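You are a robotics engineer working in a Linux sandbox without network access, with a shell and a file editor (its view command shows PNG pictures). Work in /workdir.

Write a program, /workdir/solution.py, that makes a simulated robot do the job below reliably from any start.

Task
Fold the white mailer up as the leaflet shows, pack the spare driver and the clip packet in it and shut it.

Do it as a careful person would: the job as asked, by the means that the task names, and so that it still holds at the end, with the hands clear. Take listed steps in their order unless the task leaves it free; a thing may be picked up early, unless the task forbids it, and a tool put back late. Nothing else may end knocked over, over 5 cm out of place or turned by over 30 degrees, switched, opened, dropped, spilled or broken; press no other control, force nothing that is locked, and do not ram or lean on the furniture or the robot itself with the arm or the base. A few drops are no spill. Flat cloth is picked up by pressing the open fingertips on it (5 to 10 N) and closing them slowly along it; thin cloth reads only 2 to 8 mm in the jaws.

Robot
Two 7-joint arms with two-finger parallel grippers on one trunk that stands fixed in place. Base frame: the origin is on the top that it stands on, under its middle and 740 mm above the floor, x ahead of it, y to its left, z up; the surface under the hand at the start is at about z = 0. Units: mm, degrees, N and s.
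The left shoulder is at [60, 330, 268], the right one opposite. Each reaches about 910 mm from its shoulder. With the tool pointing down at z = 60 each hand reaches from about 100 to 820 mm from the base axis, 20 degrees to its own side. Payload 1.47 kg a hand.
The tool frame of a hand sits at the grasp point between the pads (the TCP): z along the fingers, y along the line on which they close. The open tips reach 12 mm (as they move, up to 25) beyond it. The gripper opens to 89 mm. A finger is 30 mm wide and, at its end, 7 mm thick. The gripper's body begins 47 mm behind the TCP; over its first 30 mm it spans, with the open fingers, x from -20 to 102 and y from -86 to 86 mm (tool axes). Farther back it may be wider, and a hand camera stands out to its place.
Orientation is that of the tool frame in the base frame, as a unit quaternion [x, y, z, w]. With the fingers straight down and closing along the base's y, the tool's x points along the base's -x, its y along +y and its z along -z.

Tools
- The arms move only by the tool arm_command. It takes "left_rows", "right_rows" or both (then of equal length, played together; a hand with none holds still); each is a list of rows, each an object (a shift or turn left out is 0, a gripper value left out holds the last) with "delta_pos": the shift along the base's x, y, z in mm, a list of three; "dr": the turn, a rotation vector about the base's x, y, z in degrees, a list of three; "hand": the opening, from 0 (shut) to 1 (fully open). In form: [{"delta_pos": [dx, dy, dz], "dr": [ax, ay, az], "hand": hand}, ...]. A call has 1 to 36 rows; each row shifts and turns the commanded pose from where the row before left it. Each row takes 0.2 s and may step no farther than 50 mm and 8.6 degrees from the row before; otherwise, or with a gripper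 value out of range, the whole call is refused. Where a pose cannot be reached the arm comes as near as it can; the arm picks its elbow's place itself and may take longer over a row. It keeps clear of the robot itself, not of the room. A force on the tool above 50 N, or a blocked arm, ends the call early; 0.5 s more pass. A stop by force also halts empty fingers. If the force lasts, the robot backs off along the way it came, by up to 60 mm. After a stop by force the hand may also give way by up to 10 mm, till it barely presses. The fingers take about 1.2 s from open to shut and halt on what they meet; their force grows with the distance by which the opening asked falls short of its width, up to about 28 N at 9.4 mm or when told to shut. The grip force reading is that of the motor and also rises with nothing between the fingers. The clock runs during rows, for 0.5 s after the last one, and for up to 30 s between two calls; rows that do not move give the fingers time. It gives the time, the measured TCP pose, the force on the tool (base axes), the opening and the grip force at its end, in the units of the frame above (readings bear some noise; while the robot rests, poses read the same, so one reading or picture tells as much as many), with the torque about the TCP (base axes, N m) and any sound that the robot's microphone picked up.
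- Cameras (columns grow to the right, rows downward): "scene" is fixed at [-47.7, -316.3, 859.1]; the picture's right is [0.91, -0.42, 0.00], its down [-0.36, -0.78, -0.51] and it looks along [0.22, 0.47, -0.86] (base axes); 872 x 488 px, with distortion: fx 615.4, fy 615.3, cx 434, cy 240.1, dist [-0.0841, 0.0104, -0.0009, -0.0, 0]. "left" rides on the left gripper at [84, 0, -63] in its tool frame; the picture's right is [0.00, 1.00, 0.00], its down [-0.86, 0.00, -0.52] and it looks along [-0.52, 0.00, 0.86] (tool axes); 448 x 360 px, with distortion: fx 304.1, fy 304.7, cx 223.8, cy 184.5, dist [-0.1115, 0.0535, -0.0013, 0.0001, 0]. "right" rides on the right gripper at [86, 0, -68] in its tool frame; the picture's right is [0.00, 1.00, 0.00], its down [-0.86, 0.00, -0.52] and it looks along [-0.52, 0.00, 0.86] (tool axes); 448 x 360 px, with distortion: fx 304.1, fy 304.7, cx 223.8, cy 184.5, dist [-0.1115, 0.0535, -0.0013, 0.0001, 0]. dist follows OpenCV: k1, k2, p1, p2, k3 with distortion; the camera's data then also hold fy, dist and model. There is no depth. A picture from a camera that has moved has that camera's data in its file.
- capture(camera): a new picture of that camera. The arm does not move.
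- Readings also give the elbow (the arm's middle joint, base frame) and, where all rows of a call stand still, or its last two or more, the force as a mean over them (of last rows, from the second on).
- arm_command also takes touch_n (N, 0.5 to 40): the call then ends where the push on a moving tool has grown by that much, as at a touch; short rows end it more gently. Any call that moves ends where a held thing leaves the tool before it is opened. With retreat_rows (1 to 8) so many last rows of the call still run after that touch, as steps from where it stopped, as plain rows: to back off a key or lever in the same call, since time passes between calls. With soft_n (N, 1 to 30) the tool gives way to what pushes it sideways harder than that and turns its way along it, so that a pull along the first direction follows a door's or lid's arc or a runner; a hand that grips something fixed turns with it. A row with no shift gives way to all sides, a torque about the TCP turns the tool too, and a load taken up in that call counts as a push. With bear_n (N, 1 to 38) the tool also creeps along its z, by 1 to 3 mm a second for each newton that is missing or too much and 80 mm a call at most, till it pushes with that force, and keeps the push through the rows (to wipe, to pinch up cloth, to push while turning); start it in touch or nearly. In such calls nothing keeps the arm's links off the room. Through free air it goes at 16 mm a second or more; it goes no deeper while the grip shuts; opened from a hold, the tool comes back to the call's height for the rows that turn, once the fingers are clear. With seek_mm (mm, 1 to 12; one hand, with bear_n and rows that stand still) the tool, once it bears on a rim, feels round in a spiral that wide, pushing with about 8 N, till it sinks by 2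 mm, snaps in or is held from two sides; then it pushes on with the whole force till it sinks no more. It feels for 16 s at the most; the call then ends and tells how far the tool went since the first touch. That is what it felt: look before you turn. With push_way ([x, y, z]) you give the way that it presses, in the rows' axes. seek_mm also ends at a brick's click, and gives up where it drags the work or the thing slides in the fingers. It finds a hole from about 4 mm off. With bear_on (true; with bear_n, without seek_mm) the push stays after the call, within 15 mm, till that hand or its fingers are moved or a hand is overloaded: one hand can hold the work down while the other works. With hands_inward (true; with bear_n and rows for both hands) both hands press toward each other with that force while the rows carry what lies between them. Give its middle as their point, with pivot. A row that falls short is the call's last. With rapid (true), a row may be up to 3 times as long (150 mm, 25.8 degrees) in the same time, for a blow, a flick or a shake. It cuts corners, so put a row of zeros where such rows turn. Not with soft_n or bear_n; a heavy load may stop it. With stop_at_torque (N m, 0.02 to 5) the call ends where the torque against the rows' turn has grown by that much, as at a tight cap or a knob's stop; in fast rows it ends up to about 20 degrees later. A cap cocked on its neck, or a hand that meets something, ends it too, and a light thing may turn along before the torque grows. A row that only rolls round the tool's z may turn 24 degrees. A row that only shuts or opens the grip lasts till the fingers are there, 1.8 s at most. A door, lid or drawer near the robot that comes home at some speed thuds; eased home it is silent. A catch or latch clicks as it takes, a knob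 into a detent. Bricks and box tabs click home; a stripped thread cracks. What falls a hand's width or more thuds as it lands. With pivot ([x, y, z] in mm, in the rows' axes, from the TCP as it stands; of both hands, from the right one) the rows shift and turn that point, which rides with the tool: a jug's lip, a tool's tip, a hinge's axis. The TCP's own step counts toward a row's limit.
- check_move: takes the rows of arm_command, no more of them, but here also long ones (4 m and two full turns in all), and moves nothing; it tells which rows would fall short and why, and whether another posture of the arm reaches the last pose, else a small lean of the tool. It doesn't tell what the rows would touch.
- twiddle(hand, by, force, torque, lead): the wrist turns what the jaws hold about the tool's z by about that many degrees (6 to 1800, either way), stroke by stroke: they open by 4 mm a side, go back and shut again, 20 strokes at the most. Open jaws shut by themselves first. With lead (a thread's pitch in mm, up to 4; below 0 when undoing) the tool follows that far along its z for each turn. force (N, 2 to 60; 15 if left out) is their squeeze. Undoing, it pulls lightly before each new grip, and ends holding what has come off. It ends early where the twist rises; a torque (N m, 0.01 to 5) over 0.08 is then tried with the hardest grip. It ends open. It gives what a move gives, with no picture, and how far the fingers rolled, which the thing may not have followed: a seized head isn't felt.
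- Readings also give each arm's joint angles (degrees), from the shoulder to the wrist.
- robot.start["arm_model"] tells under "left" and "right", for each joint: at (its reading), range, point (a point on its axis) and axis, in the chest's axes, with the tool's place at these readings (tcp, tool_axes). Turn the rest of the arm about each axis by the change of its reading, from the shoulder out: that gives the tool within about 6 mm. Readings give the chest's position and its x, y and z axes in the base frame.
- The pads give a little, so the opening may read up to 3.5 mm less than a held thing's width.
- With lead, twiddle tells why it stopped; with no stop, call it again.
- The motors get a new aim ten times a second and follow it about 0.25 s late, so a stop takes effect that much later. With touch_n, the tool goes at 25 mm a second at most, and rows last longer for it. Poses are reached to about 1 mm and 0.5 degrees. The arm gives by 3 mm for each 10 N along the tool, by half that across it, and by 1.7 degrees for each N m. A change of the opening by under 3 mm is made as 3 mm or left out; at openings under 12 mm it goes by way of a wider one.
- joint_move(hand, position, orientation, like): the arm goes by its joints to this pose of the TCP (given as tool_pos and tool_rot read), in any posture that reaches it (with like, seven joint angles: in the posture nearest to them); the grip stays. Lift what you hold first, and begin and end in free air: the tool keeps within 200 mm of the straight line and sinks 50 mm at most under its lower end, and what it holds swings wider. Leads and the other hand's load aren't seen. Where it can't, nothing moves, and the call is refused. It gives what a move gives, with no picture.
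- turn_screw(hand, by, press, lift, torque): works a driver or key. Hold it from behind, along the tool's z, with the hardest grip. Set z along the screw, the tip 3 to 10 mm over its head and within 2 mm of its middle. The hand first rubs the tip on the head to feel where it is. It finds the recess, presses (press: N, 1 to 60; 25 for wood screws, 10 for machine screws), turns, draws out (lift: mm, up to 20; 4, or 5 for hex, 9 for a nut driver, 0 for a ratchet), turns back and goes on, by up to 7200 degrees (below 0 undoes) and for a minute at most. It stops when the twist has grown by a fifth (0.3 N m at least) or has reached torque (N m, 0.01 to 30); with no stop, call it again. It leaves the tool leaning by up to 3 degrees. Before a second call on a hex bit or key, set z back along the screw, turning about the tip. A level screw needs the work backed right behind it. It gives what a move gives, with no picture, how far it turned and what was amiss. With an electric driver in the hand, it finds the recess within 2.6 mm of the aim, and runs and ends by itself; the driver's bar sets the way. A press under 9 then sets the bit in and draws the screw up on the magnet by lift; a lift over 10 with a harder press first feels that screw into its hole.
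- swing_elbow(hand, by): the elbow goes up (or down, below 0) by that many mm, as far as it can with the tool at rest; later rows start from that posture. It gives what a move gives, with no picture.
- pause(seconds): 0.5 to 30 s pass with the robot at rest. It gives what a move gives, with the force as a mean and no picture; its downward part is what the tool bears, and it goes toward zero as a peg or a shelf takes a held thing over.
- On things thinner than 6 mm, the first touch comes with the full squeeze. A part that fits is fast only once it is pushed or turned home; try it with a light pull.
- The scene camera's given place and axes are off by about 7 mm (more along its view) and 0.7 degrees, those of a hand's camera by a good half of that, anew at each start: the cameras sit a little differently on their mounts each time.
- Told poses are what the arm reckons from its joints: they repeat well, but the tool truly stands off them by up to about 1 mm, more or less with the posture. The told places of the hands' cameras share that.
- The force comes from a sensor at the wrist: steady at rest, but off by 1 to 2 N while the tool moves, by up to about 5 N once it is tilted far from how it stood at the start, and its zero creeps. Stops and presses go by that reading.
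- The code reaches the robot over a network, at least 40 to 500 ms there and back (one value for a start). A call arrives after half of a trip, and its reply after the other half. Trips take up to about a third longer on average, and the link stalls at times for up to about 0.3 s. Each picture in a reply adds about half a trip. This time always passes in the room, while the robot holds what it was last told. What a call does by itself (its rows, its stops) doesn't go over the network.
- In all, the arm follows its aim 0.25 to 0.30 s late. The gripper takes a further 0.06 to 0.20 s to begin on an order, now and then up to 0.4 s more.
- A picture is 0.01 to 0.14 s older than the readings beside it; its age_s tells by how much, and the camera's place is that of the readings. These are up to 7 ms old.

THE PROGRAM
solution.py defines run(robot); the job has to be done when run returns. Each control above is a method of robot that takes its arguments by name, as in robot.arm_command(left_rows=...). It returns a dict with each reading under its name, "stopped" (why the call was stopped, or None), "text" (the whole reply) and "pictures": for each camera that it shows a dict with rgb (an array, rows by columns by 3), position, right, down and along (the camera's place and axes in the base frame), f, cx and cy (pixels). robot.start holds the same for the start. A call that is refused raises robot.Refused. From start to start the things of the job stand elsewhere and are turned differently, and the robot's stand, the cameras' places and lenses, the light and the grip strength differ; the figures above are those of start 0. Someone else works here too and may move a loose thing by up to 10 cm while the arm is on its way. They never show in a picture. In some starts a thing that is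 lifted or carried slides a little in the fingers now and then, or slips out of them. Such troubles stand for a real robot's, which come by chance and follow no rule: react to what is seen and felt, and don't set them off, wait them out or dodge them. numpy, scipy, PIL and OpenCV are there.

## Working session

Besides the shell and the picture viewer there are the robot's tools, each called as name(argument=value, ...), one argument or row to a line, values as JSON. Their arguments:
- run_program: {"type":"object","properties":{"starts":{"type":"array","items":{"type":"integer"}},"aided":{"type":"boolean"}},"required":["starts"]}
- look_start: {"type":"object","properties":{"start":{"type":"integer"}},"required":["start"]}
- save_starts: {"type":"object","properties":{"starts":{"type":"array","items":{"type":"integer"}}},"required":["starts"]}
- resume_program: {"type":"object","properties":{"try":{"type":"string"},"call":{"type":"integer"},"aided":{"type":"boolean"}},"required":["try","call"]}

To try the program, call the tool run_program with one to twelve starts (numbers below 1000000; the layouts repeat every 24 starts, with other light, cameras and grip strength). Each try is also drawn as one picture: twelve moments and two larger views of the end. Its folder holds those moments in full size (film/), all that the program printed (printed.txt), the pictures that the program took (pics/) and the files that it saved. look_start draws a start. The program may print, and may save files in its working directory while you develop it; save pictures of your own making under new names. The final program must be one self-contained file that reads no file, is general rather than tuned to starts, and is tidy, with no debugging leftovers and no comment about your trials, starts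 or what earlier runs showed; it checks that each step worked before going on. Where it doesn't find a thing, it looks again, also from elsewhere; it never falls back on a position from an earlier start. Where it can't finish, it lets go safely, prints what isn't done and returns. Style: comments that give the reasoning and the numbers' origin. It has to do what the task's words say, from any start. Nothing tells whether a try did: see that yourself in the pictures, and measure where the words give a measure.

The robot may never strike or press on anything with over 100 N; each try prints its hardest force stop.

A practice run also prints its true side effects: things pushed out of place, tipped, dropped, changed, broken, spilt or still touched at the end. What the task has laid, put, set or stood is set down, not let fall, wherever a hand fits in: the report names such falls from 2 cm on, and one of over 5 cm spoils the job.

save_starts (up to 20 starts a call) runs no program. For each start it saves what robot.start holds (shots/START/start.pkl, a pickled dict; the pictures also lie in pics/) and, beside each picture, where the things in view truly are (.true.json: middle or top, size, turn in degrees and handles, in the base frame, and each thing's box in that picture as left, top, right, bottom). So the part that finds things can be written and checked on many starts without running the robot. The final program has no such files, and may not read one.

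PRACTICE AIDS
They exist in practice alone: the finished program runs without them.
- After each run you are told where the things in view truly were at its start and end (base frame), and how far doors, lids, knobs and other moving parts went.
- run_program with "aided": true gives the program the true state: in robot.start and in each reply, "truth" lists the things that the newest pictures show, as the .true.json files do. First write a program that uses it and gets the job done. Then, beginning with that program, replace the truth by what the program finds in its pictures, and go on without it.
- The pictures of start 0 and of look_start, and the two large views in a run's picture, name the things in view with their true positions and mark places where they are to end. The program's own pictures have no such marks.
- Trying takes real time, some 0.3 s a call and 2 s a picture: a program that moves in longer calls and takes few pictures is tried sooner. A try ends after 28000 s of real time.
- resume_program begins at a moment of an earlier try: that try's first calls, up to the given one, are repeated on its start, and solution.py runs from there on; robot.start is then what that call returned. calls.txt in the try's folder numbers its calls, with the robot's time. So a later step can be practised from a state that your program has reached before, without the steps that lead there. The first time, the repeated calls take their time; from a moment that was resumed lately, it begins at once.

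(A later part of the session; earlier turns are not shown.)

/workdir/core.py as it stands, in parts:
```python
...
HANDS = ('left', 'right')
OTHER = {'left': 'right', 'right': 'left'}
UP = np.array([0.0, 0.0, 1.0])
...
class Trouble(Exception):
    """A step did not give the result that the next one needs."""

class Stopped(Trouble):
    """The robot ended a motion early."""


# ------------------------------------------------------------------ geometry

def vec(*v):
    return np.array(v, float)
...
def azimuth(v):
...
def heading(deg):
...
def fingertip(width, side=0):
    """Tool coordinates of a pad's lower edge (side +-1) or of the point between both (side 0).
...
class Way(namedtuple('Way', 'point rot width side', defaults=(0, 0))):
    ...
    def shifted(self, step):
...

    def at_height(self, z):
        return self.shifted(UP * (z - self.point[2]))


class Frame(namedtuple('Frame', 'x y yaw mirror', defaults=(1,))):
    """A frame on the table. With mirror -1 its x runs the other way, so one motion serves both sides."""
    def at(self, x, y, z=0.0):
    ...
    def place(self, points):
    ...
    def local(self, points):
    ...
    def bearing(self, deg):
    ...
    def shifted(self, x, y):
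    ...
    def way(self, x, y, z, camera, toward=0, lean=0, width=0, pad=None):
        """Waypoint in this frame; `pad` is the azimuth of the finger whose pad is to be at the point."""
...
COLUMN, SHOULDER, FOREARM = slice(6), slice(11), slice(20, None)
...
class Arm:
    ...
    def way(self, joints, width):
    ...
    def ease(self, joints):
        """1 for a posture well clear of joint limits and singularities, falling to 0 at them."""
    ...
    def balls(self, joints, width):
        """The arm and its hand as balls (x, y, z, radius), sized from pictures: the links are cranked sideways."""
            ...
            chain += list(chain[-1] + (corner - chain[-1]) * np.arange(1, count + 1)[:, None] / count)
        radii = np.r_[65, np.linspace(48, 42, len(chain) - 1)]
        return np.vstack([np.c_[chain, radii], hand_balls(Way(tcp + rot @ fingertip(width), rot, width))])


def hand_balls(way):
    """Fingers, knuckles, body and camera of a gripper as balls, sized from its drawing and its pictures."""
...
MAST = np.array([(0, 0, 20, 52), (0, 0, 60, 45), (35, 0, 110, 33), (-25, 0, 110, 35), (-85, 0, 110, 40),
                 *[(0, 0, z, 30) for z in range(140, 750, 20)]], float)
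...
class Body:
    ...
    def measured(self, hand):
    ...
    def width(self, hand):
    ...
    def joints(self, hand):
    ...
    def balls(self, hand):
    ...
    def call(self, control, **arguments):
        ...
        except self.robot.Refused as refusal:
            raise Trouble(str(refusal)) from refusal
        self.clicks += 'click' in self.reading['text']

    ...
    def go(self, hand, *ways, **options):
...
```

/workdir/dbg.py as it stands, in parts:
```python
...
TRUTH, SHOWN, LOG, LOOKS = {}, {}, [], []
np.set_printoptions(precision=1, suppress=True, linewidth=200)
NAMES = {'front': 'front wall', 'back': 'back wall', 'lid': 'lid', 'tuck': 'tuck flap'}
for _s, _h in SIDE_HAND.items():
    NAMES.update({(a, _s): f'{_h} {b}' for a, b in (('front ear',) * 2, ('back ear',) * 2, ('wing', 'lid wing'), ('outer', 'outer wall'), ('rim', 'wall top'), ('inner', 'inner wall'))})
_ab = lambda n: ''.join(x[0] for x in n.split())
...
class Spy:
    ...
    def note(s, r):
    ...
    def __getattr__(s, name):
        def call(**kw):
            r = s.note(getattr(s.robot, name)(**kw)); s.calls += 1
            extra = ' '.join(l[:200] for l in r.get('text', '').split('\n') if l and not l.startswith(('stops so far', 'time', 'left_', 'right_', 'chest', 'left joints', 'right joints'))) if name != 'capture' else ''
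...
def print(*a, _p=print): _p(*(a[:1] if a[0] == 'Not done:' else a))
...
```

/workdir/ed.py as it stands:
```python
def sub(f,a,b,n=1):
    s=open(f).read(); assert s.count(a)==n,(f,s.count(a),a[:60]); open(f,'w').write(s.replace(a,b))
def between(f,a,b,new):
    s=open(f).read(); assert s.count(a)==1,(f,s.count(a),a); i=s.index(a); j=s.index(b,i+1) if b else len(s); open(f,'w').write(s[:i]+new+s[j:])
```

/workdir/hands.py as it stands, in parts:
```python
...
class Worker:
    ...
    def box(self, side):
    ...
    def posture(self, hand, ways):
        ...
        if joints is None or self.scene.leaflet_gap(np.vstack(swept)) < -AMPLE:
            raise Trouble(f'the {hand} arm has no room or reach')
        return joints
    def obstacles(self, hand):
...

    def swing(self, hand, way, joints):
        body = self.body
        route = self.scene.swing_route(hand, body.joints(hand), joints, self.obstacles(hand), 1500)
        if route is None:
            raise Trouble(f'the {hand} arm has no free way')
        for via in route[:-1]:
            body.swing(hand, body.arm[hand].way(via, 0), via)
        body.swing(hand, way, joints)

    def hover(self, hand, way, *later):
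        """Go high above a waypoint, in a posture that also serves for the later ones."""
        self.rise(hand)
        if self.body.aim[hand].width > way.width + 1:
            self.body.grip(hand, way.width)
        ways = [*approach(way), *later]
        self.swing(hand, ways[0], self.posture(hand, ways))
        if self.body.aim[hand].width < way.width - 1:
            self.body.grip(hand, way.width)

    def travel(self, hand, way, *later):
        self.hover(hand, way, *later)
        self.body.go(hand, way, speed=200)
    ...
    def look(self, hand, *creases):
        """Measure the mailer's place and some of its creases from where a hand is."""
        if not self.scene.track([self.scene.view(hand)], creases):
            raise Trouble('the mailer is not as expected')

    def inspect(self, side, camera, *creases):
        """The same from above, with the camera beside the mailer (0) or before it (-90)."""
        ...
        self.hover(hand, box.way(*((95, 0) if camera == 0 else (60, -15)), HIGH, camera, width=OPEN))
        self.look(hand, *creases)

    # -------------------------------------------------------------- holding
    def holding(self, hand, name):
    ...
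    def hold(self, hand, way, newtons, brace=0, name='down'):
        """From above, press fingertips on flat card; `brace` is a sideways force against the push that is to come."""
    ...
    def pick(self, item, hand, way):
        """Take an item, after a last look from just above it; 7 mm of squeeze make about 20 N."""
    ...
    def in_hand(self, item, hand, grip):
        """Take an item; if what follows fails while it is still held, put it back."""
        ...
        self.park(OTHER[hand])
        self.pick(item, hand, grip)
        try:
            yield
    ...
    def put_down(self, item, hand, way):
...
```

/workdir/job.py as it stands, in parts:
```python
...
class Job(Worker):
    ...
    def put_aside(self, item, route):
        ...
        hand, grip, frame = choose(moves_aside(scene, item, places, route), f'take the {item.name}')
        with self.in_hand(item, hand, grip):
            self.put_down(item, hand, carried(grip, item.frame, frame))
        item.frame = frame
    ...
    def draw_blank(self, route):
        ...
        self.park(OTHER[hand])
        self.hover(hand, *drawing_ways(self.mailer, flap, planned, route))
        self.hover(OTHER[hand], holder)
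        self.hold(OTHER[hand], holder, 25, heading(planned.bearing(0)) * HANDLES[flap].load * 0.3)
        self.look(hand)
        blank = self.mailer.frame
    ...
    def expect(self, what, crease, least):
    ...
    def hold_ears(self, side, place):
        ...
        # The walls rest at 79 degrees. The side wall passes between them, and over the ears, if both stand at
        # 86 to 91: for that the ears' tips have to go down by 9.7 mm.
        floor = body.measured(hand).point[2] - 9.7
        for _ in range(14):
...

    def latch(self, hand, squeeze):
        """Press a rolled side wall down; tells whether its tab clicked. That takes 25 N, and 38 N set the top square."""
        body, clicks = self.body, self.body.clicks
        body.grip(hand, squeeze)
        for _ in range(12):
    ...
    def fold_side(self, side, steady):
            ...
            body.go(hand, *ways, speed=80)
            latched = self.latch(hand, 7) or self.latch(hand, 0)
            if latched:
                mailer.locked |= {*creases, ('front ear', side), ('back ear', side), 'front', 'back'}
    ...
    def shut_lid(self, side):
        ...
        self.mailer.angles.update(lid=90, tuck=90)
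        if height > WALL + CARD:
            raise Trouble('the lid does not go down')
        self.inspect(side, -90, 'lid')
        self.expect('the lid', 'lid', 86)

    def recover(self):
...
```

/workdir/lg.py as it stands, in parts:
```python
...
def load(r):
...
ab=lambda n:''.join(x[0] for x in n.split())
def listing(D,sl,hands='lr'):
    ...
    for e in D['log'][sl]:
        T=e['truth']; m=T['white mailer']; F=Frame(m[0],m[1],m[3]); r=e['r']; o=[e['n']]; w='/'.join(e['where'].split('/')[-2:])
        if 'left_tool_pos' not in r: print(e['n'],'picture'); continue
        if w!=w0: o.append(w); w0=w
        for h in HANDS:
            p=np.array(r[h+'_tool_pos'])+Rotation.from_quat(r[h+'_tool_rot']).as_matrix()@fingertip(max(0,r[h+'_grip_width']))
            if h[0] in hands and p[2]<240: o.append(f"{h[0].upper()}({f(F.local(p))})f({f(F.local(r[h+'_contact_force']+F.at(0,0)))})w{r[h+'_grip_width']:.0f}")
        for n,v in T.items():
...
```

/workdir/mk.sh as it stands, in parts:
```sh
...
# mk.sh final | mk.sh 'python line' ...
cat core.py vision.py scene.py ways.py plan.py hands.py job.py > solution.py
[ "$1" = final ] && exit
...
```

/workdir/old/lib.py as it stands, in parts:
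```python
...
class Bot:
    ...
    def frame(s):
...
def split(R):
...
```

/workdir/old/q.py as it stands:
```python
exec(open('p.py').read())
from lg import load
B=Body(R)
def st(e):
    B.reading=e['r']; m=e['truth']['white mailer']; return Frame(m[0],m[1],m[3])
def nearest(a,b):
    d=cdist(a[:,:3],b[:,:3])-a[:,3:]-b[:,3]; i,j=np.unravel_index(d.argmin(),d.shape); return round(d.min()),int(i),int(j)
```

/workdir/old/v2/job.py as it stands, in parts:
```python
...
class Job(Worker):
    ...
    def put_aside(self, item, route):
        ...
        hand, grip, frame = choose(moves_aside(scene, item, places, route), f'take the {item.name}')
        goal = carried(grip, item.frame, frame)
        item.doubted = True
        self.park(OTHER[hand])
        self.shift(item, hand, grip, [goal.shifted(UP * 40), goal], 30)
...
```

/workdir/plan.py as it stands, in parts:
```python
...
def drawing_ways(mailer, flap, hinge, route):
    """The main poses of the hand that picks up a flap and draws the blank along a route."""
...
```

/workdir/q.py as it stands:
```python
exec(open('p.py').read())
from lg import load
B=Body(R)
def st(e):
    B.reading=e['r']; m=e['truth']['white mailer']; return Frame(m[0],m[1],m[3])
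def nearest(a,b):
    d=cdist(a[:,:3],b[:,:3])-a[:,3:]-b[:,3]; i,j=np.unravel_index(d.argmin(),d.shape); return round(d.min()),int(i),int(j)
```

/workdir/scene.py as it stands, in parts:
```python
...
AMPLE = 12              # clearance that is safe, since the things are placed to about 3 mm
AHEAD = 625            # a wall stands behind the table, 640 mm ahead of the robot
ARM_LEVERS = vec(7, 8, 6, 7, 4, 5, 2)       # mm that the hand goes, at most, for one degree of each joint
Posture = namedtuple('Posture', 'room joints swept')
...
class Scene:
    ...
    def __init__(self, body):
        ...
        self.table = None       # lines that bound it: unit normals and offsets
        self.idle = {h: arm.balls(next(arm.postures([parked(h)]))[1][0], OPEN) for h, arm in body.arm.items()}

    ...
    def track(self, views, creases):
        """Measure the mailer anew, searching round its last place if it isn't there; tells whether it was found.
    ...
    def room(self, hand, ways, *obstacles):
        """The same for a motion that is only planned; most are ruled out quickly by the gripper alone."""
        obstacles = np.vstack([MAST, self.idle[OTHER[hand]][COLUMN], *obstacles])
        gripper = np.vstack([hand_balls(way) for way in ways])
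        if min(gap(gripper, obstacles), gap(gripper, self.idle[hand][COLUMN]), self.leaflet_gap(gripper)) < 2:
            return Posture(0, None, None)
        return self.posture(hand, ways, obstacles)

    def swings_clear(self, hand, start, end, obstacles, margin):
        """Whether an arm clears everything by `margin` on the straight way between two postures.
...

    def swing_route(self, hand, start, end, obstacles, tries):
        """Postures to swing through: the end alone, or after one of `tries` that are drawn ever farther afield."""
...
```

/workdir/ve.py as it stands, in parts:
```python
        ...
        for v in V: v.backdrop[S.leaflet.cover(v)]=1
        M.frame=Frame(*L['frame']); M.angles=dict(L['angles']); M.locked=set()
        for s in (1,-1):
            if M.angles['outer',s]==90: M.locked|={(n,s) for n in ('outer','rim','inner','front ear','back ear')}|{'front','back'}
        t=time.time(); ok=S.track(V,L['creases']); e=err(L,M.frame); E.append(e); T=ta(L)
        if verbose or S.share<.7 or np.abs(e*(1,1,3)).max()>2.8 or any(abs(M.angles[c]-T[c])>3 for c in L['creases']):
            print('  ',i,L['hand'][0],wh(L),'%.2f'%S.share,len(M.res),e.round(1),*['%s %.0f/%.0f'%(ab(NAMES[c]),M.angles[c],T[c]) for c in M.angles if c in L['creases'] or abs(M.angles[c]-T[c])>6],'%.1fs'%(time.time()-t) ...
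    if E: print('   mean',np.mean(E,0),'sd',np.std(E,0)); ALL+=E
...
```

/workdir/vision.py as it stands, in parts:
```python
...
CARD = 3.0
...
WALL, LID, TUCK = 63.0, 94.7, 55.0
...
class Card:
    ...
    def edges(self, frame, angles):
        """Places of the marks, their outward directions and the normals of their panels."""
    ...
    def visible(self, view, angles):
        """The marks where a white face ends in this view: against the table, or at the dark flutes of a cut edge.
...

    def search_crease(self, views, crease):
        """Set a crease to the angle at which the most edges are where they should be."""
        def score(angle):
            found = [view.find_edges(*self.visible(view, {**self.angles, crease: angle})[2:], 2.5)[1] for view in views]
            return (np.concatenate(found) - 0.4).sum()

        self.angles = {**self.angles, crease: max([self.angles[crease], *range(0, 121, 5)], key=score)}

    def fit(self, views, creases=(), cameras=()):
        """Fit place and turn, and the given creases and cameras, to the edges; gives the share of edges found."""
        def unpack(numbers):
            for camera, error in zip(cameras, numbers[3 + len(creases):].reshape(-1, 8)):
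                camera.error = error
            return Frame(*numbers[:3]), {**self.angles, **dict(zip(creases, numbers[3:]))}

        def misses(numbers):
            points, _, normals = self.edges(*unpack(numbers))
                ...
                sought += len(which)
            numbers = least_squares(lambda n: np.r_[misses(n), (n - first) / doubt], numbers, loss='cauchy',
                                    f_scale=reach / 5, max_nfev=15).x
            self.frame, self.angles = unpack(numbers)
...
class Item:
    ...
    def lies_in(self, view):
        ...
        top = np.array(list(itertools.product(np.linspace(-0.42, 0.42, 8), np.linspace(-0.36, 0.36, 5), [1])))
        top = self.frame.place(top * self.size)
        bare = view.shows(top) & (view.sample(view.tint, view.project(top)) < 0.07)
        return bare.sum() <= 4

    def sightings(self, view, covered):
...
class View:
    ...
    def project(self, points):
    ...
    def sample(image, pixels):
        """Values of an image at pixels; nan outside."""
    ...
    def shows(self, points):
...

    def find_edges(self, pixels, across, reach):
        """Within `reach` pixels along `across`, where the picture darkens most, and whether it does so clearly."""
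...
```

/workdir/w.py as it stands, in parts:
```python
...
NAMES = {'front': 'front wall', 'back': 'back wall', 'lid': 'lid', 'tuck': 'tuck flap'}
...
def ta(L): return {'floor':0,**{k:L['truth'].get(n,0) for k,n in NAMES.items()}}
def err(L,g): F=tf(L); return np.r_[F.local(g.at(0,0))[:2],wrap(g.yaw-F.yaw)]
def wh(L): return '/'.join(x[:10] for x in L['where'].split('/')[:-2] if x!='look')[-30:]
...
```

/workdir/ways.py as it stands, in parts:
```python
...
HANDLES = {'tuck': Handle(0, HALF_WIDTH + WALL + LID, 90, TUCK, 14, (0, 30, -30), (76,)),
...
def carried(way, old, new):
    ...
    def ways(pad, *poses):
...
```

```bash
cd /workdir; cat > lat.py <<'E'
from lg import *
f=lambda v:' '.join('%.0f'%x for x in v).replace('-0','0')
for r in sys.argv[1:]:
    L=load(r)['log']
    for i,e in enumerate(L):
        if e['where'].endswith('latch/grip') and 'latch' not in L[i-1]['where']:
            j=i
            while 'latch' in L[j]['where']: j+=1
            e=L[i-1]; T=e['truth']; m=T['white mailer']; F=Frame(m[0],m[1],m[3])
            P={h:F.local(np.array(e['r'][h+'_tool_pos'])+Rotation.from_quat(e['r'][h+'_tool_rot']).as_matrix()@fingertip(max(0,e['r'][h+'_grip_width']))) for h in HANDS}
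            h=max(HANDS,key=lambda h:P[h][1]); c=[k for k in range(i,j) if 'click' in L[k]['extra']]
            print(r,i,h[0],'fw %.1f bw %.1f'%(T['front wall'],T['back wall']),'t',m[4],'hand',f(P[h]),'hold',f(P[OTHER[h]]),f(F.local(e['r'][OTHER[h]+'_contact_force']+F.at(0,0))),'|',*['%.0f/%.0f'%(L[k]['truth'][h+' wall top'],L[k]['truth'][h+' inner wall']) for k in (i-1,i,i+2,j-1)],'click %d/%d f%.0f %s'%(c[0]-i,j-i,L[c[0]-1]['r'][h+'_contact_force'][2],L[c[0]]['where'][-4:]) if c else 'NONE')
E
python3 lat.py 051/74 051/75 051/76 051/78 051/88 043/49 043/56 043/48 043/55| head -30;  python3 lg.py 051/76 286:305 l | head -24
```

```text
051/74 285 l fw 88.2 bw 88.9 t 0 hand -78 21 31 hold 80 1 17 0 1 5 | 46/126 53/124 60/120 94/86 click 6/11 f19 sink
051/74 338 r fw 88.7 bw 89.2 t 0 hand 77 23 32 hold -80 -6 37 0 -1 0 | 45/127 52/124 58/121 94/86 click 6/11 f18 sink
051/75 283 r fw 91.4 bw 88.5 t 0 hand 76 22 31 hold -80 2 16 2 0 5 | 40/129 54/124 58/121 92/88 click 8/10 f37 wait
051/75 336 l fw 90.6 bw 88.7 t 0 hand -78 22 30 hold 79 -7 37 -2 0 0 | 47/126 56/122 60/119 95/86 click 6/11 f18 sink
051/76 283 l fw 91.4 bw 87.9 t 0 hand -80 21 31 hold 80 2 17 0 0 7 | 53/124 57/122 60/120 70/110 NONE
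051/76 339 l fw 91.2 bw 88.1 t 0 hand -80 22 29 hold 79 2 17 0 0 7 | 63/117 63/117 63/117 70/110 NONE
051/78 275 l fw 91.9 bw 88.3 t 0 hand -77 22 33 hold 80 3 17 -2 1 5 | 40/129 53/124 59/120 70/110 NONE
051/78 329 l fw 90.7 bw 87.7 t 0 hand -80 23 28 hold 79 1 18 1 1 6 | 60/119 60/119 61/118 95/86 click 5/10 f16 sink
051/78 381 r fw 90.6 bw 88.5 t 0 hand 78 24 31 hold -79 -6 37 3 0 0 | 44/128 56/123 60/120 94/86 click 6/11 f20 sink
051/88 271 r fw 90.9 bw 86.1 t 0 hand 78 22 31 hold -80 0 17 3 0 3 | 43/128 55/123 60/120 95/86 click 6/12 f16 sink
051/88 325 l fw 90.6 bw 88.5 t 0 hand -77 24 32 hold 80 -6 37 1 -1 0 | 46/126 53/124 59/120 94/86 click 6/11 f18 sink
286 latch/sink L(-80 22 27)f(-5 -3 12)w9 
287 L(-80 22 25)f(-4 -1 13)w9 
288 L(-80 22 22)f(-2 -2 13)w9 liw=119 lwt=61 
289 L(-80 22 21)f(-6 -3 20)w9 
290 L(-80 22 20)f(-5 -4 27)w10 liw=113 lwt=66 
291 L(-80 22 19)f(-6 -3 33)w10 liw=112 lwt=68 
292 L(-80 22 19)f(-7 -4 37)w10 
293 latch/wait L(-80 22 18)f(-6 -4 36)w10 liw=110 lwt=70 
294 fold_side/latch L(-80 21 19)f(4 1 0)w9 wm=304 1 2 -90 0 
295 latch/grip L(-80 21 19)f(3 1 0)w9 liw=112 lwt=68 
296 latch/sink L(-80 21 19)f(0 0 8)w9 
297 L(-80 21 19)f(-3 -3 17)w9 
298 L(-80 21 19)f(-5 -4 25)w9 
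299 L(-80 21 19)f(-6 -4 33)w10 
300 L(-80 21 18)f(-6 -3 35)w10 
301 L(-80 21 18)f(-4 -4 37)w10 liw=110 lwt=70 
302 latch/wait L(-81 21 18)f(-5 -3 37)w10 
303 fold_side/latch L(-80 22 19)f(5 2 1)w9 
304 fold_side/grip L(-80 22 20)f(-1 1 3)w40 liw=99 lwt=65 
305 fold_side L(-80 -14 110)f(-1 0 1)w40 liw=69 lwt=41 
```

```bash
cd /workdir && export OMP_NUM_THREADS=1 OPENBLAS_NUM_THREADS=1; python3 - <<'E' | head -50
exec(open('w.py').read())
for k in (74,75,76,77,78,88):
    D=load('051/%d'%k); E=[]
    for i,L in enumerate(D['looks']):
        if 'got' not in L: continue
        g,a=L['got']; e=err(L,Frame(*g)); T=ta(L); E.append(e)
        if ('fold_side/inspect' in L['where'] and not L['locked']) or L['share']<.7 or np.abs(e*(1,1,3)).max()>3 or any(abs(a[c]-T[c])>6 for c in a):
            if 'shut_lid' in L['where'] and k!=74 or T['lid']>80 and 'shut_lid/inspect' not in L['where']: continue
            print(k,i,L['hand'][0],wh(L),'%.2f'%L['share'],e.round(1),*['%s %.1f/%.1f'%(ab(NAMES[c]),a[c],T[c]) for c in a if abs(a[c]-T[c])>6 or c in ('front','back') and 'fold_side/inspect' in L['where']])
    print(k,'mean',np.mean(E,0),np.std(E,0))
E
```

```text
74 19 r fold_back/sighted 0.86 [-1.4  0.5  0.3] tf 25.7/33.3 rlw -5.9/0.4
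74 31 l fold_side/inspect 0.94 [-0.3  0.3  0.2] fw 170.6/87.8 bw 88.0/88.3
74 48 r shut_lid/inspect 0.78 [-0.4 -1.9 -0. ] l 70.1/91.5 tf 457.9/88.1
74 mean [-0.67  0.71  0.12] [0.52 0.86 0.2 ]
75 18 r fold_back/sighted 0.83 [ 1.8 -0.3 -0.8] tf 23.0/33.5 rlw -8.4/0.2
75 30 r fold_side/inspect 0.86 [ 1.1  0.3 -0.2] fw 87.1/90.5 bw 87.2/87.6
75 40 r pack 0.63 [-2.2  1.  -0.3]
75 mean [-0.12  0.01 -0.28] [0.95 0.84 0.27]
76 19 r fold_back/sighted 0.75 [-1.9  0.8  0.3] tf 26.7/34.0
76 31 l fold_side/inspect 0.90 [-0.7  0.3  0.2] fw 79.2/91.6 bw 87.3/87.5
76 32 l recover/find_blank/glances 0.81 [ 1.  -1.1  0.5] fw 7.6/80.2 tf 118.2/4.6 rfe 19.3/89.6 rbe 5.2/87.1 rlw 11.0/-1.3 lfe 19.1/88.9 lbe 15.0/87.5 llw -12.4/-1.2
76 33 r fold_side/hold_ears/sighted 0.81 [-0.1  0.7  0.2] fw 7.8/80.2 tf 118.2/4.6 rfe 19.3/89.6 rbe 40.0/87.1 lfe 19.1/88.9 lbe 15.1/87.5 llw -12.4/-1.2 lwt 47.6/40.7 liw 62.4/69.1
76 34 l fold_side/inspect 0.63 [0.5 0.1 0.1] fw 88.0/91.1 bw 88.4/88.0 tf 118.0/4.5 rfe 19.3/89.8 rbe 40.0/89.9 lfe 19.1/88.9 lbe 15.1/87.5 lwt 48.6/40.7
76 35 r recover/find_blank/glances 0.84 [ 0.3 -0.5  0.6] bw 86.2/78.6 tf 120.5/4.5 rfe -14.5/89.6 rbe 1.0/87.1 rlw 7.4/-1.2 lfe -21.9/88.9 lbe 20.0/87.5 llw -14.6/-1.1 lwt 30.9/40.7
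76 36 r fold_side/hold_ears/sighted 0.86 [0.2 0.4 0.4] tf 120.5/4.5 rfe -14.5/89.6 rbe 1.0/87.1 lfe -21.9/88.9 lbe 77.6/87.5 llw -14.6/-1.1 lwt 34.2/40.7
76 37 l fold_side/inspect 0.25 [0.2 0.4 0.4] fw 88.0/90.4 bw 88.0/86.6 tf 120.5/4.5 rfe -14.5/89.7 rbe 1.0/89.7 lfe -21.9/88.9 lbe 77.6/87.5 llw -14.6/-1.1 lwt 34.2/40.7
76 mean [-0.1   0.1   0.18] [0.57 0.64 0.22]
77 29 r fold_ears/inspect 0.91 [ 0.8  0.6 -0. ] rfe 20.0/92.0
77 30 l recover/find_blank/glances 0.88 [ 1.9  0.8 -0. ] bw 55.8/62.5 l 10.0/-0.2 tf 103.2/4.5 rfe 120.0/92.0 rbe 13.8/87.4 lbe 14.8/87.8
77 31 r ld_ears/hold_front/pin/sighted 0.71 [1.2 0.5 0. ] tf 103.1/4.5 rbe 22.4/87.4 lbe 14.8/87.8
77 32 l s/hold_front/take_wall/inspect 0.70 [1.2 0.5 0.1] tf 106.0/4.5 lbe 35.3/87.8
77 33 r fold_ears/inspect 0.73 [ 0.2 -0.   0.1] tf 106.0/4.5 lbe 35.3/87.7
77 34 r fold_ears/inspect 0.72 [ 0.1 -0.1  0.1] tf 106.0/4.5 rfe 20.0/95.0 lbe 35.3/87.7
77 35 l recover/find_blank/glances 0.79 [1.2 0.3 0.1] fw 0.0/80.5 l 113.2/-0.3 tf 22.6/4.5 rfe 86.6/95.0 rlw 58.9/-1.5 lbe 107.5/87.7 llw 54.2/-1.2
77 36 r ld_ears/hold_front/pin/sighted 0.53 [1.2 0.3 0.1] fw 0.0/80.5 l 113.2/-0.3 tf 22.6/4.5 rfe 86.6/95.0 rlw 58.9/-1.5 lbe 107.5/87.7 llw 54.2/-1.2
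77 mean [1.07 0.44 0.05] [0.7  0.44 0.17]
78 16 r fold_back/sighted 0.80 [-1.7  0.4  0.1] tf 26.1/33.4
78 28 l fold_side/inspect 0.89 [-1.2  0.  -0.4] fw 80.0/91.5 bw 87.6/87.8
78 29 r recover/find_blank/glances 0.88 [-0.2 -0.6 -0.4] fw 15.0/80.2 rfe 25.0/89.6 rbe 12.3/86.2 rlw 20.3/-1.3 lfe 30.0/88.8 lbe 20.0/86.4 lwt 32.7/39.9
78 30 r fold_side/hold_ears/sighted 0.87 [-0.2 -0.7 -0.4] fw 15.3/80.2 rfe 25.0/89.6 rbe 38.6/86.2 lfe 30.2/88.8 lbe 46.3/86.4
78 31 l fold_side/inspect 0.98 [ 0.1  0.2 -0.6] fw 88.0/90.7 bw 87.8/87.6 rfe 25.0/89.9 rbe 38.6/89.9 lfe 30.2/88.8 lbe 46.3/86.4
78 32 l fold_side/inspect 0.93 [-0.3  1.  -0.9] fw 90.0/90.8 bw 90.0/88.3 rfe 25.0/89.6 rbe 32.6/86.3
78 33 l d_side/clamp/take_wall/inspect 0.93 [-0.6  1.2 -0.9] rfe 25.0/89.6 rbe 33.0/86.3
78 34 r fold_side/inspect 0.95 [-0.5  0.7 -0.5] fw 90.0/90.8 bw 90.0/88.4 rfe 25.0/89.6 rbe 32.7/86.2
78 mean [-0.5   0.19 -0.29] [0.57 0.95 0.25]
88 16 l fold_back/sighted 0.86 [2.  0.1 0. ] tf 24.2/33.4 llw -8.0/0.3
88 28 r fold_side/inspect 0.92 [ 1.1 -0.3  0.1] fw 87.8/90.4 bw 84.7/85.4
88 mean [1.03 0.11 0.07] [0.55 0.81 0.29]
```

```bash
cd /workdir && python3 - <<'E'
from ed import *
between('vision.py','    def search_crease(self','    def fit(self','''    def search_crease(self, views, crease):
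        """If the edges that turn with a crease are not found at its angle, but clearly at another, take that."""
        def share(angle):
            found = []
            for view in views:
                which, _, pixels, across = self.visible(view, {**self.angles, crease: angle})
                found += list(view.find_edges(pixels, across, 2.5)[1][turning[which]])
            return sum(found) / (len(found) + 5)

        flat, upright = [self.edges(self.frame, {**self.angles, crease: angle})[0] for angle in (0, 90)]
        turning = np.linalg.norm(upright - flat, axis=1) > 10
        best = max(range(0, 101, 4), key=share)
        if share(best) > share(self.angles[crease]) + 0.4:
            self.angles = {**self.angles, crease: best}

''')
sub('vision.py','''            numbers = least_squares(lambda n: np.r_[misses(n), (n - first) / doubt], numbers, loss='cauchy',
                                    f_scale=reach / 5, max_nfev=15).x''','''            numbers = least_squares(lambda n: np.r_[misses(n), (n - first) / doubt], numbers, loss='cauchy',
                                    f_scale=reach / 5, max_nfev=15, bounds=(first - 3 * doubt, first + 3 * doubt)).x''')
sub('ve.py',"M.locked=set()","M.locked=L.get('locked',set())")
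sub('ve.py',"t=time.time(); ok","""bad=[c for c in M.angles if abs(M.angles[c]-ta(L)[c])>25]
        if 'shut_lid' in L['where'] or 'recover' in L['where'] and ta(L)['lid']>40: continue
        if 'recover' in ''.join(x['where'] for x in LK[:i]): M.angles.update({c:ta(L)[c] for c in bad})
        t=time.time(); ok""")
E
export OMP_NUM_THREADS=1 OPENBLAS_NUM_THREADS=1; python3 ve.py 051/74 051/76 051/77 051/78 043/55| head -30; python3 lg.py 051/82 44:56 r | head -14;  python3 lg.py 051/83 25:43 l | head -20; python3 lg.py 051/77 24:30 r| head
```

```text
051/74 0.96 rms 0.49 [0.42 1.04 0.31] [-0.59 -0.01]
   mean [-0.66  0.72  0.14] sd [0.56 0.73 0.21]
051/76 0.97 rms 0.41 [0.71 0.57 0.25] [ 0.41 -0.44]
   32 l recover/find_blank/glances 0.87 147 [ 0.9 -1.   0.5] fw 80/80 bw 79/79 l 1/0 tf 2/5 rfe 0/90 rbe 14/87 rlw 20/-1 lfe 95/89 lbe 87/88 llw -4/-1 low 51/51 lwt 40/41 liw 66/69 2.1s
   34 l fold_side/inspect 0.97 149 [ 0.5 -0.   0.1] low 50/51 lwt 49/41 liw 62/69 1.0s
   35 r recover/find_blank/glances 0.74 143 [ 0.7 -0.6  0.7] fw 88/80 bw 79/79 l 5/0 tf -10/4 rfe 90/90 rbe 14/87 rlw 12/-1 lfe 89/89 lbe 88/88 llw 15/-1 low 48/52 lwt 100/41 liw 71/69 2.8s
   37 l fold_side/inspect 0.97 143 [ 1.1 -0.5  0.2] lbe 78/88 low 52/52 lwt 34/41 liw 75/69 0.9s
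   mean [-0.06  0.02  0.2 ] sd [0.62 0.64 0.24]
051/77 0.97 rms 0.42 [ 1.57 -0.59 -0.08] [ 0.62 -0.91]
   30 l recover/find_blank/glances 0.93 128 [ 1.8  0.8 -0. ] fw 81/80 bw 62/62 l 4/-0 tf 40/4 rfe 88/92 rbe 89/87 rlw -2/-2 lfe 91/92 lbe 104/88 llw -3/-1 1.8s
   35 l recover/find_blank/glances 0.92 161 [1.4 0.2 0.1] fw 81/80 bw 60/62 l 4/-0 tf 53/4 rfe 88/95 rbe 92/91 rlw -1/-2 lfe 84/92 lbe 88/88 llw -2/-1 2.2s
   mean [1.15 0.3  0.07] sd [0.73 0.5  0.18]
051/78 0.96 rms 0.43 [-0.17  1.85 -0.34] [-0.23  1.04]
   29 r recover/find_blank/glances 0.89 144 [-0.2 -0.6 -0.4] fw 80/80 bw 82/79 l -4/-0 tf 2/4 rfe 1/90 rbe 85/86 rlw 18/-1 lfe 92/89 lbe 86/86 llw -6/-1 low 51/52 lwt 42/40 liw 72/71 2.3s
   31 l fold_side/inspect 0.96 105 [-0.1 -0.8 -0.7] low 52/52 lwt 34/40 liw 76/71 0.8s
   mean [-0.57  0.38 -0.32] sd [0.58 0.78 0.24]
043/55 0.96 rms 0.44 [-0.47  1.37 -0.35] [ 0.84 -0.64]
   25 l s/hold_front/take_wall/sighted 0.56 23 [0. 0. 0.] liw 41/18 0.6s
   33 r recover/find_blank/glances 0.26 80 [0. 1. 0.] fw 88/80 bw 88/79 row 0/51 rwt 0/40 riw 0/71 liw 41/18 1.3s
   34 l ld_ears/hold_front/pin/sighted 0.80 160 [-3.   1.1 -0.1] l 10/0 llw -15/-1 liw 26/18 0.8s
   mean [0.13 0.71 0.04] sd [0.9  0.58 0.18]
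rms [0.93 0.84 0.29]
44 picture
45 in_hand/pick R(171 213 35)f(0 0 0)w72 
46 R(171 212 12)f(0 0 0)w72 
47 pick/grip R(172 213 7)f(0 0 0)w41 
48 carry/rise R(173 213 100)f(0 1 -1)w41 cp=50 -113 99 -114 0 
49 swing/swing R(172 213 100)f(0 0 -1)w41 
50 put_down/set_down R(172 213 47)f(0 0 0)w41 cp=51 -113 46 -114 0 
51 R(172 213 21)f(0 0 -1)w41 cp=51 -113 20 -114 0 
52 set_down/touches R(172 213 10)f(0 0 0)w41 cp=51 -112 9 -114 0 stopped in row 6 (right hand): the force on the tool changed by as much as was asked
53 set_down/grip R(171 212 16)f(0 0 0)w72 
54 let_go/grip R(170 211 21)f(0 0 0)w88 
55 recover/let_go R(160 206 64)f(0 0 0)w88 
56 let_go/rise 
25 swing/swing 
26 picture
27 hover/grip 
28 swing/swing 
29 
30 pick/travel L(-324 -126 175)f(0 0 0)w66 left hand out of reach, approached as far as the arm can: row 3 (row 3: the arm would meet the robot's body; short by 10.0 mm and 0.0 degrees)
31 let_go/grip L(-322 -127 180)f(0 0 0)w82 
32 recover/let_go L(-302 -132 219)f(0 -1 0)w82 
33 let_go/rise 
34 swing/swing 
35 
36 hover/grip 
37 swing/swing 
38 picture
39 
40 
41 picture
42 
43 picture
24 swing/swing 
25 pick/travel R(166 -204 60)f(0 0 0)w72 
26 picture
27 in_hand/pick R(166 -204 36)f(0 0 0)w72 cp=163 -165 9 50 0 
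28 R(165 -204 14)f(0 0 0)w72 cp=184 -149 9 50 0 
29 pick/grip R(166 -207 9)f(0 0 0)w35 
30 let_go/grip R(166 -206 10)f(0 0 0)w51 
```

```bash
cd /workdir && export OMP_NUM_THREADS=1 OPENBLAS_NUM_THREADS=1; sed -n '48,50p' runs/051_start82/calls.txt | cut -c1-300;  sed -n '38,43p' runs/051_start83/calls.txt | cut -c1-300; python3 - <<'E' | head -30
exec(open('q.py').read())
for r,h,ns in (('051/83','left',(28,30,33,37)),('051/82','right',(42,47,48))):
    D=load(r)
    for n in ns:
        e=D['log'][n-1]; st(e); b=B.balls(h); w=B.measured(h)
        print(r,n,B.joints(h),w.point,'cam %.0f'%azimuth(w.rot[:,0]),w.rot[:,2].round(2).tolist(),'w%.0f'%w.width,'self',nearest(b[SHOULDER],b[FOREARM]),nearest(b[:17],b[25:]),'mast',nearest(b[6:],MAST),len(b))
print(B.arm['left'].limits.tolist())
E
```

```text
48 88.6 s arm_command
49 89.9 s joint_move
50 91.2 s arm_command
38 79.7 s capture
39 82.6 s joint_move
40 85.8 s joint_move
41 86.1 s capture
42 89.2 s joint_move
43 89.8 s capture
051/83 28 [  95.2  -50.9   -6.6  139.1   -6.9  105.3 -127.9] [ 93.9 171.6 303.4] cam 142 [0.03, 0.23, -0.97] w66 self (91, 5, 19) (91, 5, 14) mast (65, 21, 26) 49
051/83 30 [ 148.7  -53.1  -32.1  158.   -13.5   97.5 -153.4] [ 11.5 224.2 175.3] cam 71 [0.15, 0.45, -0.88] w66 self (26, 5, 26) (26, 5, 21) mast (36, 21, 18) 49
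051/83 33 [ 151.6  -49.3  -28.2  141.6   -8.6  109.5 -152.9] [  3.8 202.1 270.3] cam 71 [0.15, 0.44, -0.88] w82 self (85, 5, 19) (85, 5, 14) mast (20, 21, 23) 49
051/83 37 [-41.1 -33.9   0.3 130.5  -0.1  83.6 -41. ] [290.1 529.8 319.3] cam -0 [-0.0, 0.0, -1.0] w89 self (188, 10, 0) (219, 6, 13) mast (152, 3, 16) 49
051/82 42 [ 110.1  -41.8  -17.1  139.5   -3.7   93.1 -147.1] [  50.4 -110.5  270.1] cam -114 [-0.1, -0.22, -0.97] w72 self (138, 5, 26) (138, 5, 21) mast (20, 21, 24) 49
051/82 47 [ 113.6  -13.3  -28.2  167.1   -2.    38.  -157.2] [  50.3 -112.     7. ] cam -114 [-0.1, -0.23, -0.97] w41 self (95, 2, 26) (95, 2, 21) mast (11, 38, 2) 49
051/82 48 [ 108.5  -32.8  -22.1  161.7   -6.6   62.3 -150.8] [  50.1 -112.3  100. ] cam -114 [-0.1, -0.23, -0.97] w41 self (93, 4, 26) (93, 4, 21) mast (20, 21, 16) 49
[[-175.0, 175.0], [-116.0, 118.0], [-175.0, 175.0], [-3.0, 181.0], [-175.0, 175.0], [-95.0, 178.0], [-175.0, 175.0]]
```

```bash
cd /workdir && export OMP_NUM_THREADS=1 OPENBLAS_NUM_THREADS=1; cat > gaps.py <<'E'
exec(open('q.py').read()); import glob
from collections import defaultdict
M=defaultdict(lambda:(99,''))
for f in sorted(glob.glob('runs/*/log.pkl')):
    for e in pickle.load(open(f,'rb'))['log']:
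        if 'left_tool_pos' not in e['r']: continue
        B.reading=e['r']; bl={h:B.balls(h) for h in HANDS}
        for h in HANDS:
            b=bl[h]; g=[('self',)+nearest(b[SHOULDER],b[FOREARM]),('mast',)+nearest(b[6:],MAST),('arm',)+nearest(b[6:],bl[OTHER[h]])]
            if h+' hand out of reach' in e['extra']: print(f[5:16],e['n'],h,e['extra'].split('(row')[1][:50],[x for x in g if x[1]<45])
            for k,d,i,j in g:
                key=(k,e['name'][:3],'hand' if (j+20 if k=='self' else i+6)>30 else 'link')
                if d<M[key][0]: M[key]=(d,i,j,f[5:16],e['n'])
for k in sorted(M): print(k,M[k])
E
python3 gaps.py | head -30
```

```text
040_start29 25 left  3: the arm would meet the other arm; short by 32. [('arm', 9, 30, 7)]
040_start31 27 right  2: the arm would meet the other arm; short by 35. [('arm', -6, 29, 7)]
040_start32 100 left  6: the arm would meet the other arm; short by 31. [('arm', 2, 30, 25)]
040_start45 112 right  7: the arm would meet the other arm; short by 35. [('arm', 0, 36, 25)]
043_start59 29 left  6: the arm would meet the robot's body; short by  [('mast', 3, 21, 13)]
043_start59 31 left  1: the arm would meet the robot's body; short by  [('mast', 3, 21, 13)]
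043_start64 27 right  2: the arm would meet the other arm; short by 30. [('arm', -9, 36, 7)]
051_start83 30 left  3: the arm would meet the robot's body; short by  [('self', 26, 5, 26), ('mast', 36, 21, 18)]
('arm', 'arm', 'hand') (-10, 28, 7, '040_start31', 28)
('arm', 'arm', 'link') (-10, 1, 34, '040_start31', 28)
('arm', 'joi', 'hand') (0, 25, 7, '040_start29', 24)
('arm', 'joi', 'link') (0, 1, 31, '040_start29', 24)
('arm', 'pau', 'hand') (11, 40, 29, '051_start74', 453)
('arm', 'pau', 'link') (11, 23, 46, '051_start74', 453)
('mast', 'arm', 'hand') (7, 41, 2, '051_start82', 94)
('mast', 'arm', 'link') (3, 21, 13, '043_start59', 29)
('mast', 'joi', 'hand') (9, 31, 2, '043_start57', 144)
('mast', 'joi', 'link') (3, 21, 22, '043_start59', 28)
('mast', 'pau', 'hand') (9, 31, 2, '043_start57', 149)
('mast', 'pau', 'link') (36, 19, 17, '043_start57', 164)
('self', 'arm', 'hand') (26, 5, 26, '051_start83', 30)
('self', 'arm', 'link') (-14, 9, 0, '051_start76', 340)
('self', 'joi', 'hand') (29, 7, 18, '051_start74', 26)
('self', 'joi', 'link') (22, 9, 0, '043_start49', 122)
('self', 'pau', 'link') (-13, 9, 0, '051_start76', 347)
```

```bash
cd /workdir && python3 - <<'E'
from ed import *
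f='core.py'
sub(f,'''class Stopped(Trouble):
    """The robot ended a motion early."""
''','''class Stopped(Trouble):
    """The robot ended a motion early."""


class Barred(Trouble):
    """A motion was not begun, for want of room."""
''')
sub(f,"            raise Trouble(str(refusal)) from refusal","            raise Barred(str(refusal)) from refusal")
sub(f,"        radii = np.r_[65, np.linspace(48, 42, len(chain) - 1)]\n","        radii = np.r_[65, [48] * 4, 70, np.linspace(47, 42, len(chain) - 6)]\n")
f='scene.py'
between(f,'    def swing_route(self',None,'''    def swing_route(self, hand, start, end, obstacles, attempt):
        """Postures to swing through: at the first attempt the end alone, else after one drawn ever farther afield."""
        arm, chance = self.body.arm[hand], np.random.default_rng(attempt)

        def clearance(joints):
            return self.clearance(arm.balls(joints, self.body.width(hand)), obstacles)

        margin = min((2 + attempt) * AMPLE, clearance(start), clearance(end)) - 4
        if attempt == 0 and self.swings_clear(hand, start, end, obstacles, margin):
            return [end]
        for spread in np.linspace(8, 45, 1500):
            via = start + (end - start) * chance.random(7) + chance.normal(0, spread, 7)
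            if (arm.ease(via) > 0.3 and clearance(via) > margin
                    and all(self.swings_clear(hand, via, other, obstacles, margin) for other in (start, end))):
                return [via, end]
        raise Barred(f'the {hand} arm has no free way')
''')
sub(f,'''        gripper = np.vstack([hand_balls(way) for way in ways])
        if min(''','''        gripper = np.vstack([hand_balls(way) for way in ways])
        if any(way.resembles(failed) for way in ways for failed in self.failed[hand]):
            return Posture(0, None, None)
        if min(''')
sub(f,"        self.idle = {h:","        self.failed = {h: [] for h in HANDS}        # waypoints that the hands could not get to\n        self.idle = {h:")
sub(f,"AHEAD = 625            #","AHEAD = 625             #")
sub('core.py','''    def at_height(self, z):''','''    def resembles(self, other):
        return np.linalg.norm(self.point - other.point) < 15 and np.abs(self.rot - other.rot).max() < 0.15

    def at_height(self, z):''')
f='hands.py'
between(f,'    def swing(self','    def hover(self','''    def swing(self, hand, way, joints):
        """The robot refuses a way that it finds too tight; then another is tried."""
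        body = self.body
        for attempt in range(5):
            route = self.scene.swing_route(hand, body.joints(hand), joints, self.obstacles(hand), attempt)
            with contextlib.suppress(Barred):
                for via in route[:-1]:
                    body.swing(hand, body.arm[hand].way(via, 0), via)
                return body.swing(hand, way, joints)
        raise Barred(f'the robot finds no way for its {hand} arm')

    @contextlib.contextmanager
    def trying(self, hand, way):
        """If a hand doesn't get to a waypoint that was chosen among others, rule that out for the next attempt."""
        try:
            yield
        except (Barred, Stopped):
            self.scene.failed[hand].append(way)
            raise

''')
sub(f,"            raise Trouble(f'the {hand} arm has no room or reach')","            raise Barred(f'the {hand} arm has no room or reach')")
sub(f,'''        self.pick(item, hand, grip)
        try:''','''        with self.trying(hand, grip):
            self.pick(item, hand, grip)
        try:''')
f='job.py'
sub(f,'''        with self.in_hand(item, hand, grip):
            self.put_down(item, hand, carried(grip, item.frame, frame))''','''        goal = carried(grip, item.frame, frame)
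        with self.in_hand(item, hand, grip), self.trying(hand, goal):
            self.put_down(item, hand, goal)''')
sub(f,'''        self.hover(hand, *drawing_ways(self.mailer, flap, planned, route))
        self.hover(OTHER[hand], holder)
        self.hold(OTHER[hand], holder, 25, heading(planned.bearing(0)) * HANDLES[flap].load * 0.3)
''','''        ways = drawing_ways(self.mailer, flap, planned, route)
        with self.trying(hand, ways[0]):
            self.hover(hand, *ways)
        with self.trying(OTHER[hand], holder):
            self.hover(OTHER[hand], holder)
            self.hold(OTHER[hand], holder, 25, heading(planned.bearing(0)) * HANDLES[flap].load * 0.3)
''')
sub(f,"for that the ears' tips have to go down by 9.7 mm.","for that the ears' tips have to go down by 8.7 mm.")
sub(f,"point[2] - 9.7","point[2] - 8.7")
sub(f,"            latched = self.latch(hand, 7) or self.latch(hand, 0)\n","""            latched = self.latch(hand, 7) or any(self.latch(hand, 0, ease) for ease in (1.5, 1.5, -4.5))
""")
sub(f,'''    def latch(self, hand, squeeze):
        """Press a rolled side wall down; tells whether its tab clicked. That takes 25 N, and 38 N set the top square."""
        body, clicks = self.body, self.body.clicks
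''','''    def latch(self, hand, squeeze, ease=0):
        """Press a rolled side wall down; tells whether its tab clicked. That takes 20 N, and 38 N set the top square.

        It jams on a front or back wall that leans in, so the hand at the ears may `ease` them up by some mm first.
        """
        body, clicks = self.body, self.body.clicks
        if ease and self.holding(OTHER[hand], 'ears'):
            body.go(OTHER[hand], body.aim[OTHER[hand]].shifted(UP * ease * 1.5))       # a third is lost as the arm gives
''')
sub(f,'''        if height > WALL + CARD:
            raise Trouble('the lid does not go down')
        self.inspect(side, -90, 'lid')
        self.expect('the lid', 'lid', 86)
''','''        self.mailer.locked |= {'lid', 'tuck'}
        view = self.inspect(side, 0)
        # With the flap outside, the lid stops 6 mm short and springs half open again, so that the flap juts out.
        if height > WALL + CARD or view.bare(self.box(side).place(np.linspace((-40, -66, 112), (40, -66, 112)))) < 0.5:
            raise Trouble('the lid does not stay shut')
''')
f='hands.py'
sub(f,'''        if not self.scene.track([self.scene.view(hand)], creases):
            raise Trouble('the mailer is not as expected')
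''','''        view = self.scene.view(hand)
        if not self.scene.track([view], creases):
            raise Trouble('the mailer is not as expected')
        return view
''')
sub(f,"        self.look(hand, *creases)\n","        return self.look(hand, *creases)\n")
sub('vision.py','''        top = self.frame.place(top * self.size)
        bare = view.shows(top) & (view.sample(view.tint, view.project(top)) < 0.07)
        return bare.sum() <= 4
''','''        return view.bare(self.frame.place(top * self.size)) <= 0.1
''')
sub('vision.py','''    def find_edges(self''','''    def bare(self, points):
        """The share of some points at which the table is seen."""
        return np.mean(self.shows(points) & (self.sample(self.tint, self.project(points)) < 0.07))

    def find_edges(self''')
sub('dbg.py',"            r = s.note(getattr(s.robot, name)(**kw)); s.calls += 1","""            try: r = s.note(getattr(s.robot, name)(**kw)); s.calls += 1
            except s.Refused as x:
                LOG[-1].setdefault('refused', []).append((name, kw, str(x))); print('refused after', s.calls, str(x)[:60]); raise""")
E
cat pl.py | head -20; export OMP_NUM_THREADS=1 OPENBLAS_NUM_THREADS=1; (python3 pl.py 0 1 2 3 4 5 6 7 8 9 10 11 > /tmp/pa 2>&1 &  python3 pl.py 12 13 15 16 19 20 21 22 23 14 18 > /tmp/pb 2>&1; wait); cat /tmp/pa /tmp/pb | cut -c1-220 | head -40
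```

```text
exec(open('p.py').read())
for k in map(int,sys.argv[1:]):
    S=mkscene(k); SC.clear(); t=time.time(); o=[]
    try:
        P=plan_places(S); PL=[P.work,*P.sides.values()]; o+=[*map(fr,PL),fr(P.staging),P.holder,[round(float(room_to_shut(S,P.sides[s].side(s))),1) for s in (1,-1)]]; route=plan_route(S,P.staging); both=route+[Frame(*(np.array(P.staging[:3])*.5+np.array(P.work[:3])*.5))]
        for it in S.items:
            if is_aside(S,it,it.frame.at(0,0),PL,both) and any(r>.4 for r,_ in packing_grips(S,it,it.frame,PL)): o.append('stay'); continue
            h,w,F=choose(moves_aside(S,it,PL,both),it.name); it.frame=F; o+=[h[0]+'%.0f/%.0f'%(np.degrees(np.arccos(-w.rot[2,2])),w.width)]
        for i in range(3):
            f,h,hg,hw,rt=choose(grips_on_blank(S,plan_route(S,P.staging)),'blank'); L=S.mailer.frame.local; o+=['|',f[0][0]+h[0]]; S.mailer.frame=rt[-1]
            if f=='tuck': break
            S.mailer.angles[f]=50
    except Trouble as e: o.append(e)
    print(k,*o,SC,round(time.time()-t))
0 (305,20,-90) (305,20,-90) (295,-40,-90) (155,-30,-90) -1 [0.9, 0.8] l28/74 r14/42 | tl [0.98, 1.0, 0.82, 0.98, 0.72, 0.85] 7
1 (305,20,-90) (305,20,-90) (305,-20,-90) (155,20,-90) 1 [0.9, 0.9] l14/36 stay | tl [0.98, 0.98, 0.79, 1.0, 0.74] 7
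2 (305,20,-90) (305,20,-90) (305,-20,-90) (155,20,-90) 1 [0.9, 0.9] stay r28/62 | tl [0.98, 0.98, 0.79, 0.71, 0.95] 5
3 (305,20,-90) (305,20,-90) (305,-20,-90) (155,20,-90) 1 [0.9, 0.9] l14/74 r28/62 | tl [0.93, 0.98, 0.79, 0.76, 1.0, 0.53] 13
4 (305,20,-90) (305,20,-90) (305,-20,-90) (155,20,-90) 1 [0.9, 0.9] stay r28/42 | tr [0.98, 0.98, 0.79, 1.0, 0.74] 3
5 (305,20,-90) (305,20,-90) (305,-20,-90) (155,20,-90) 1 [0.9, 0.9] stay r28/42 | tl [0.98, 0.98, 0.79, 0.87, 0.74] 3
6 (305,20,-90) (305,20,-90) (305,-20,-90) (155,20,-90) 1 [0.9, 0.9] stay r14/42 | tl [0.98, 0.98, 0.79, 1.0, 0.81] 7
7 (305,20,-90) (305,20,-90) (305,-20,-90) (155,20,-90) 1 [0.9, 0.9] l14/74 stay | il | tr [0.98, 0.98, 0.79, 0.73, 0.72, 0.93] 4
8 (305,20,-90) (305,20,-90) (305,-20,-90) (155,20,-90) 1 [0.9, 0.9] l14/36 stay | tl [0.98, 0.98, 0.73, 1.0, 0.74] 3
9 (305,20,-90) (305,20,-90) (295,-40,-90) (135,-30,-90) -1 [0.9, 0.8] l28/36 r14/42 | tr [0.98, 0.77, 0.82, 1.0, 0.7, 0.97] 6
10 (305,20,-90) (305,20,-90) (305,-20,-90) (155,20,-90) 1 [0.9, 0.9] l28/36 r14/42 | tr [0.98, 0.98, 0.79, 0.72, 0.7, 0.55] 9
11 (305,20,-90) (305,20,-90) (305,-20,-90) (155,20,-90) 1 [0.9, 0.9] l28/36 r28/42 | tr [0.98, 0.98, 0.79, 0.58, 0.9, 0.71] 7
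12 (305,20,-90) (305,20,-90) (305,-20,-90) (155,20,-90) 1 [0.9, 0.9] stay r28/42 | tr [0.98, 0.98, 0.79, 0.76, 0.71] 10
13 (305,20,-90) (305,20,-90) (305,-20,-90) (155,20,-90) 1 [0.9, 0.9] l28/74 stay | tr [0.98, 0.98, 0.79, 1.0, 0.87] 7
15 (305,20,-90) (305,20,-90) (305,-20,-90) (155,-30,-90) -1 [0.9, 0.9] stay r14/42 | tl [0.98, 0.98, 0.82, 0.86, 0.97] 4
16 (305,20,-90) (305,20,-90) (305,-20,-90) (155,20,-90) 1 [0.9, 0.9] l28/36 stay | tl [0.98, 0.98, 0.79, 1.0, 0.77] 3
19 (305,20,-90) (305,20,-90) (305,-20,-90) (155,20,-90) 1 [0.9, 0.9] stay r14/42 | tl [0.98, 0.98, 0.79, 1.0, 0.92] 4
20 (305,20,-90) (305,20,-90) (305,-20,-90) (155,70,-90) 1 [0.9, 0.9] l14/36 stay | il | tr [0.98, 0.98, 0.79, 1.0, 0.53, 0.8] 4
21 (305,20,-90) (305,20,-90) (305,-20,-90) (155,20,-90) 1 [0.9, 0.9] stay r28/42 | ir | tl [0.98, 0.98, 0.79, 1.0, 0.76, 1.0] 5
22 (305,20,-90) (305,20,-90) (305,-20,-90) (155,-30,-90) -1 [0.9, 0.9] stay r14/42 | tr [0.98, 0.98, 0.82, 1.0, 0.73] 10
23 (305,20,-90) (305,20,-90) (305,-20,-90) (155,20,-90) 1 [0.9, 0.9] l14/36 stay | tr [0.98, 0.98, 0.79, 0.74, 0.75] 3
14 (285,-40,-90) (305,0,-80) (455,-180,-60) (135,-40,-90) -1 [0.9, 0.5] l28/74 r40/42 | tr [0.83, 0.8, 0.77, 0.95, 1.0, 0.89] 72
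18 (265,-60,-90) (265,0,-80) (320,-120,-40) (145,-110,-90) -1 [0.9, 0.4] l28/36 r14/42 | tr [0.72, 0.65, 0.73, 1.0, 1.0, 0.71] 73
```

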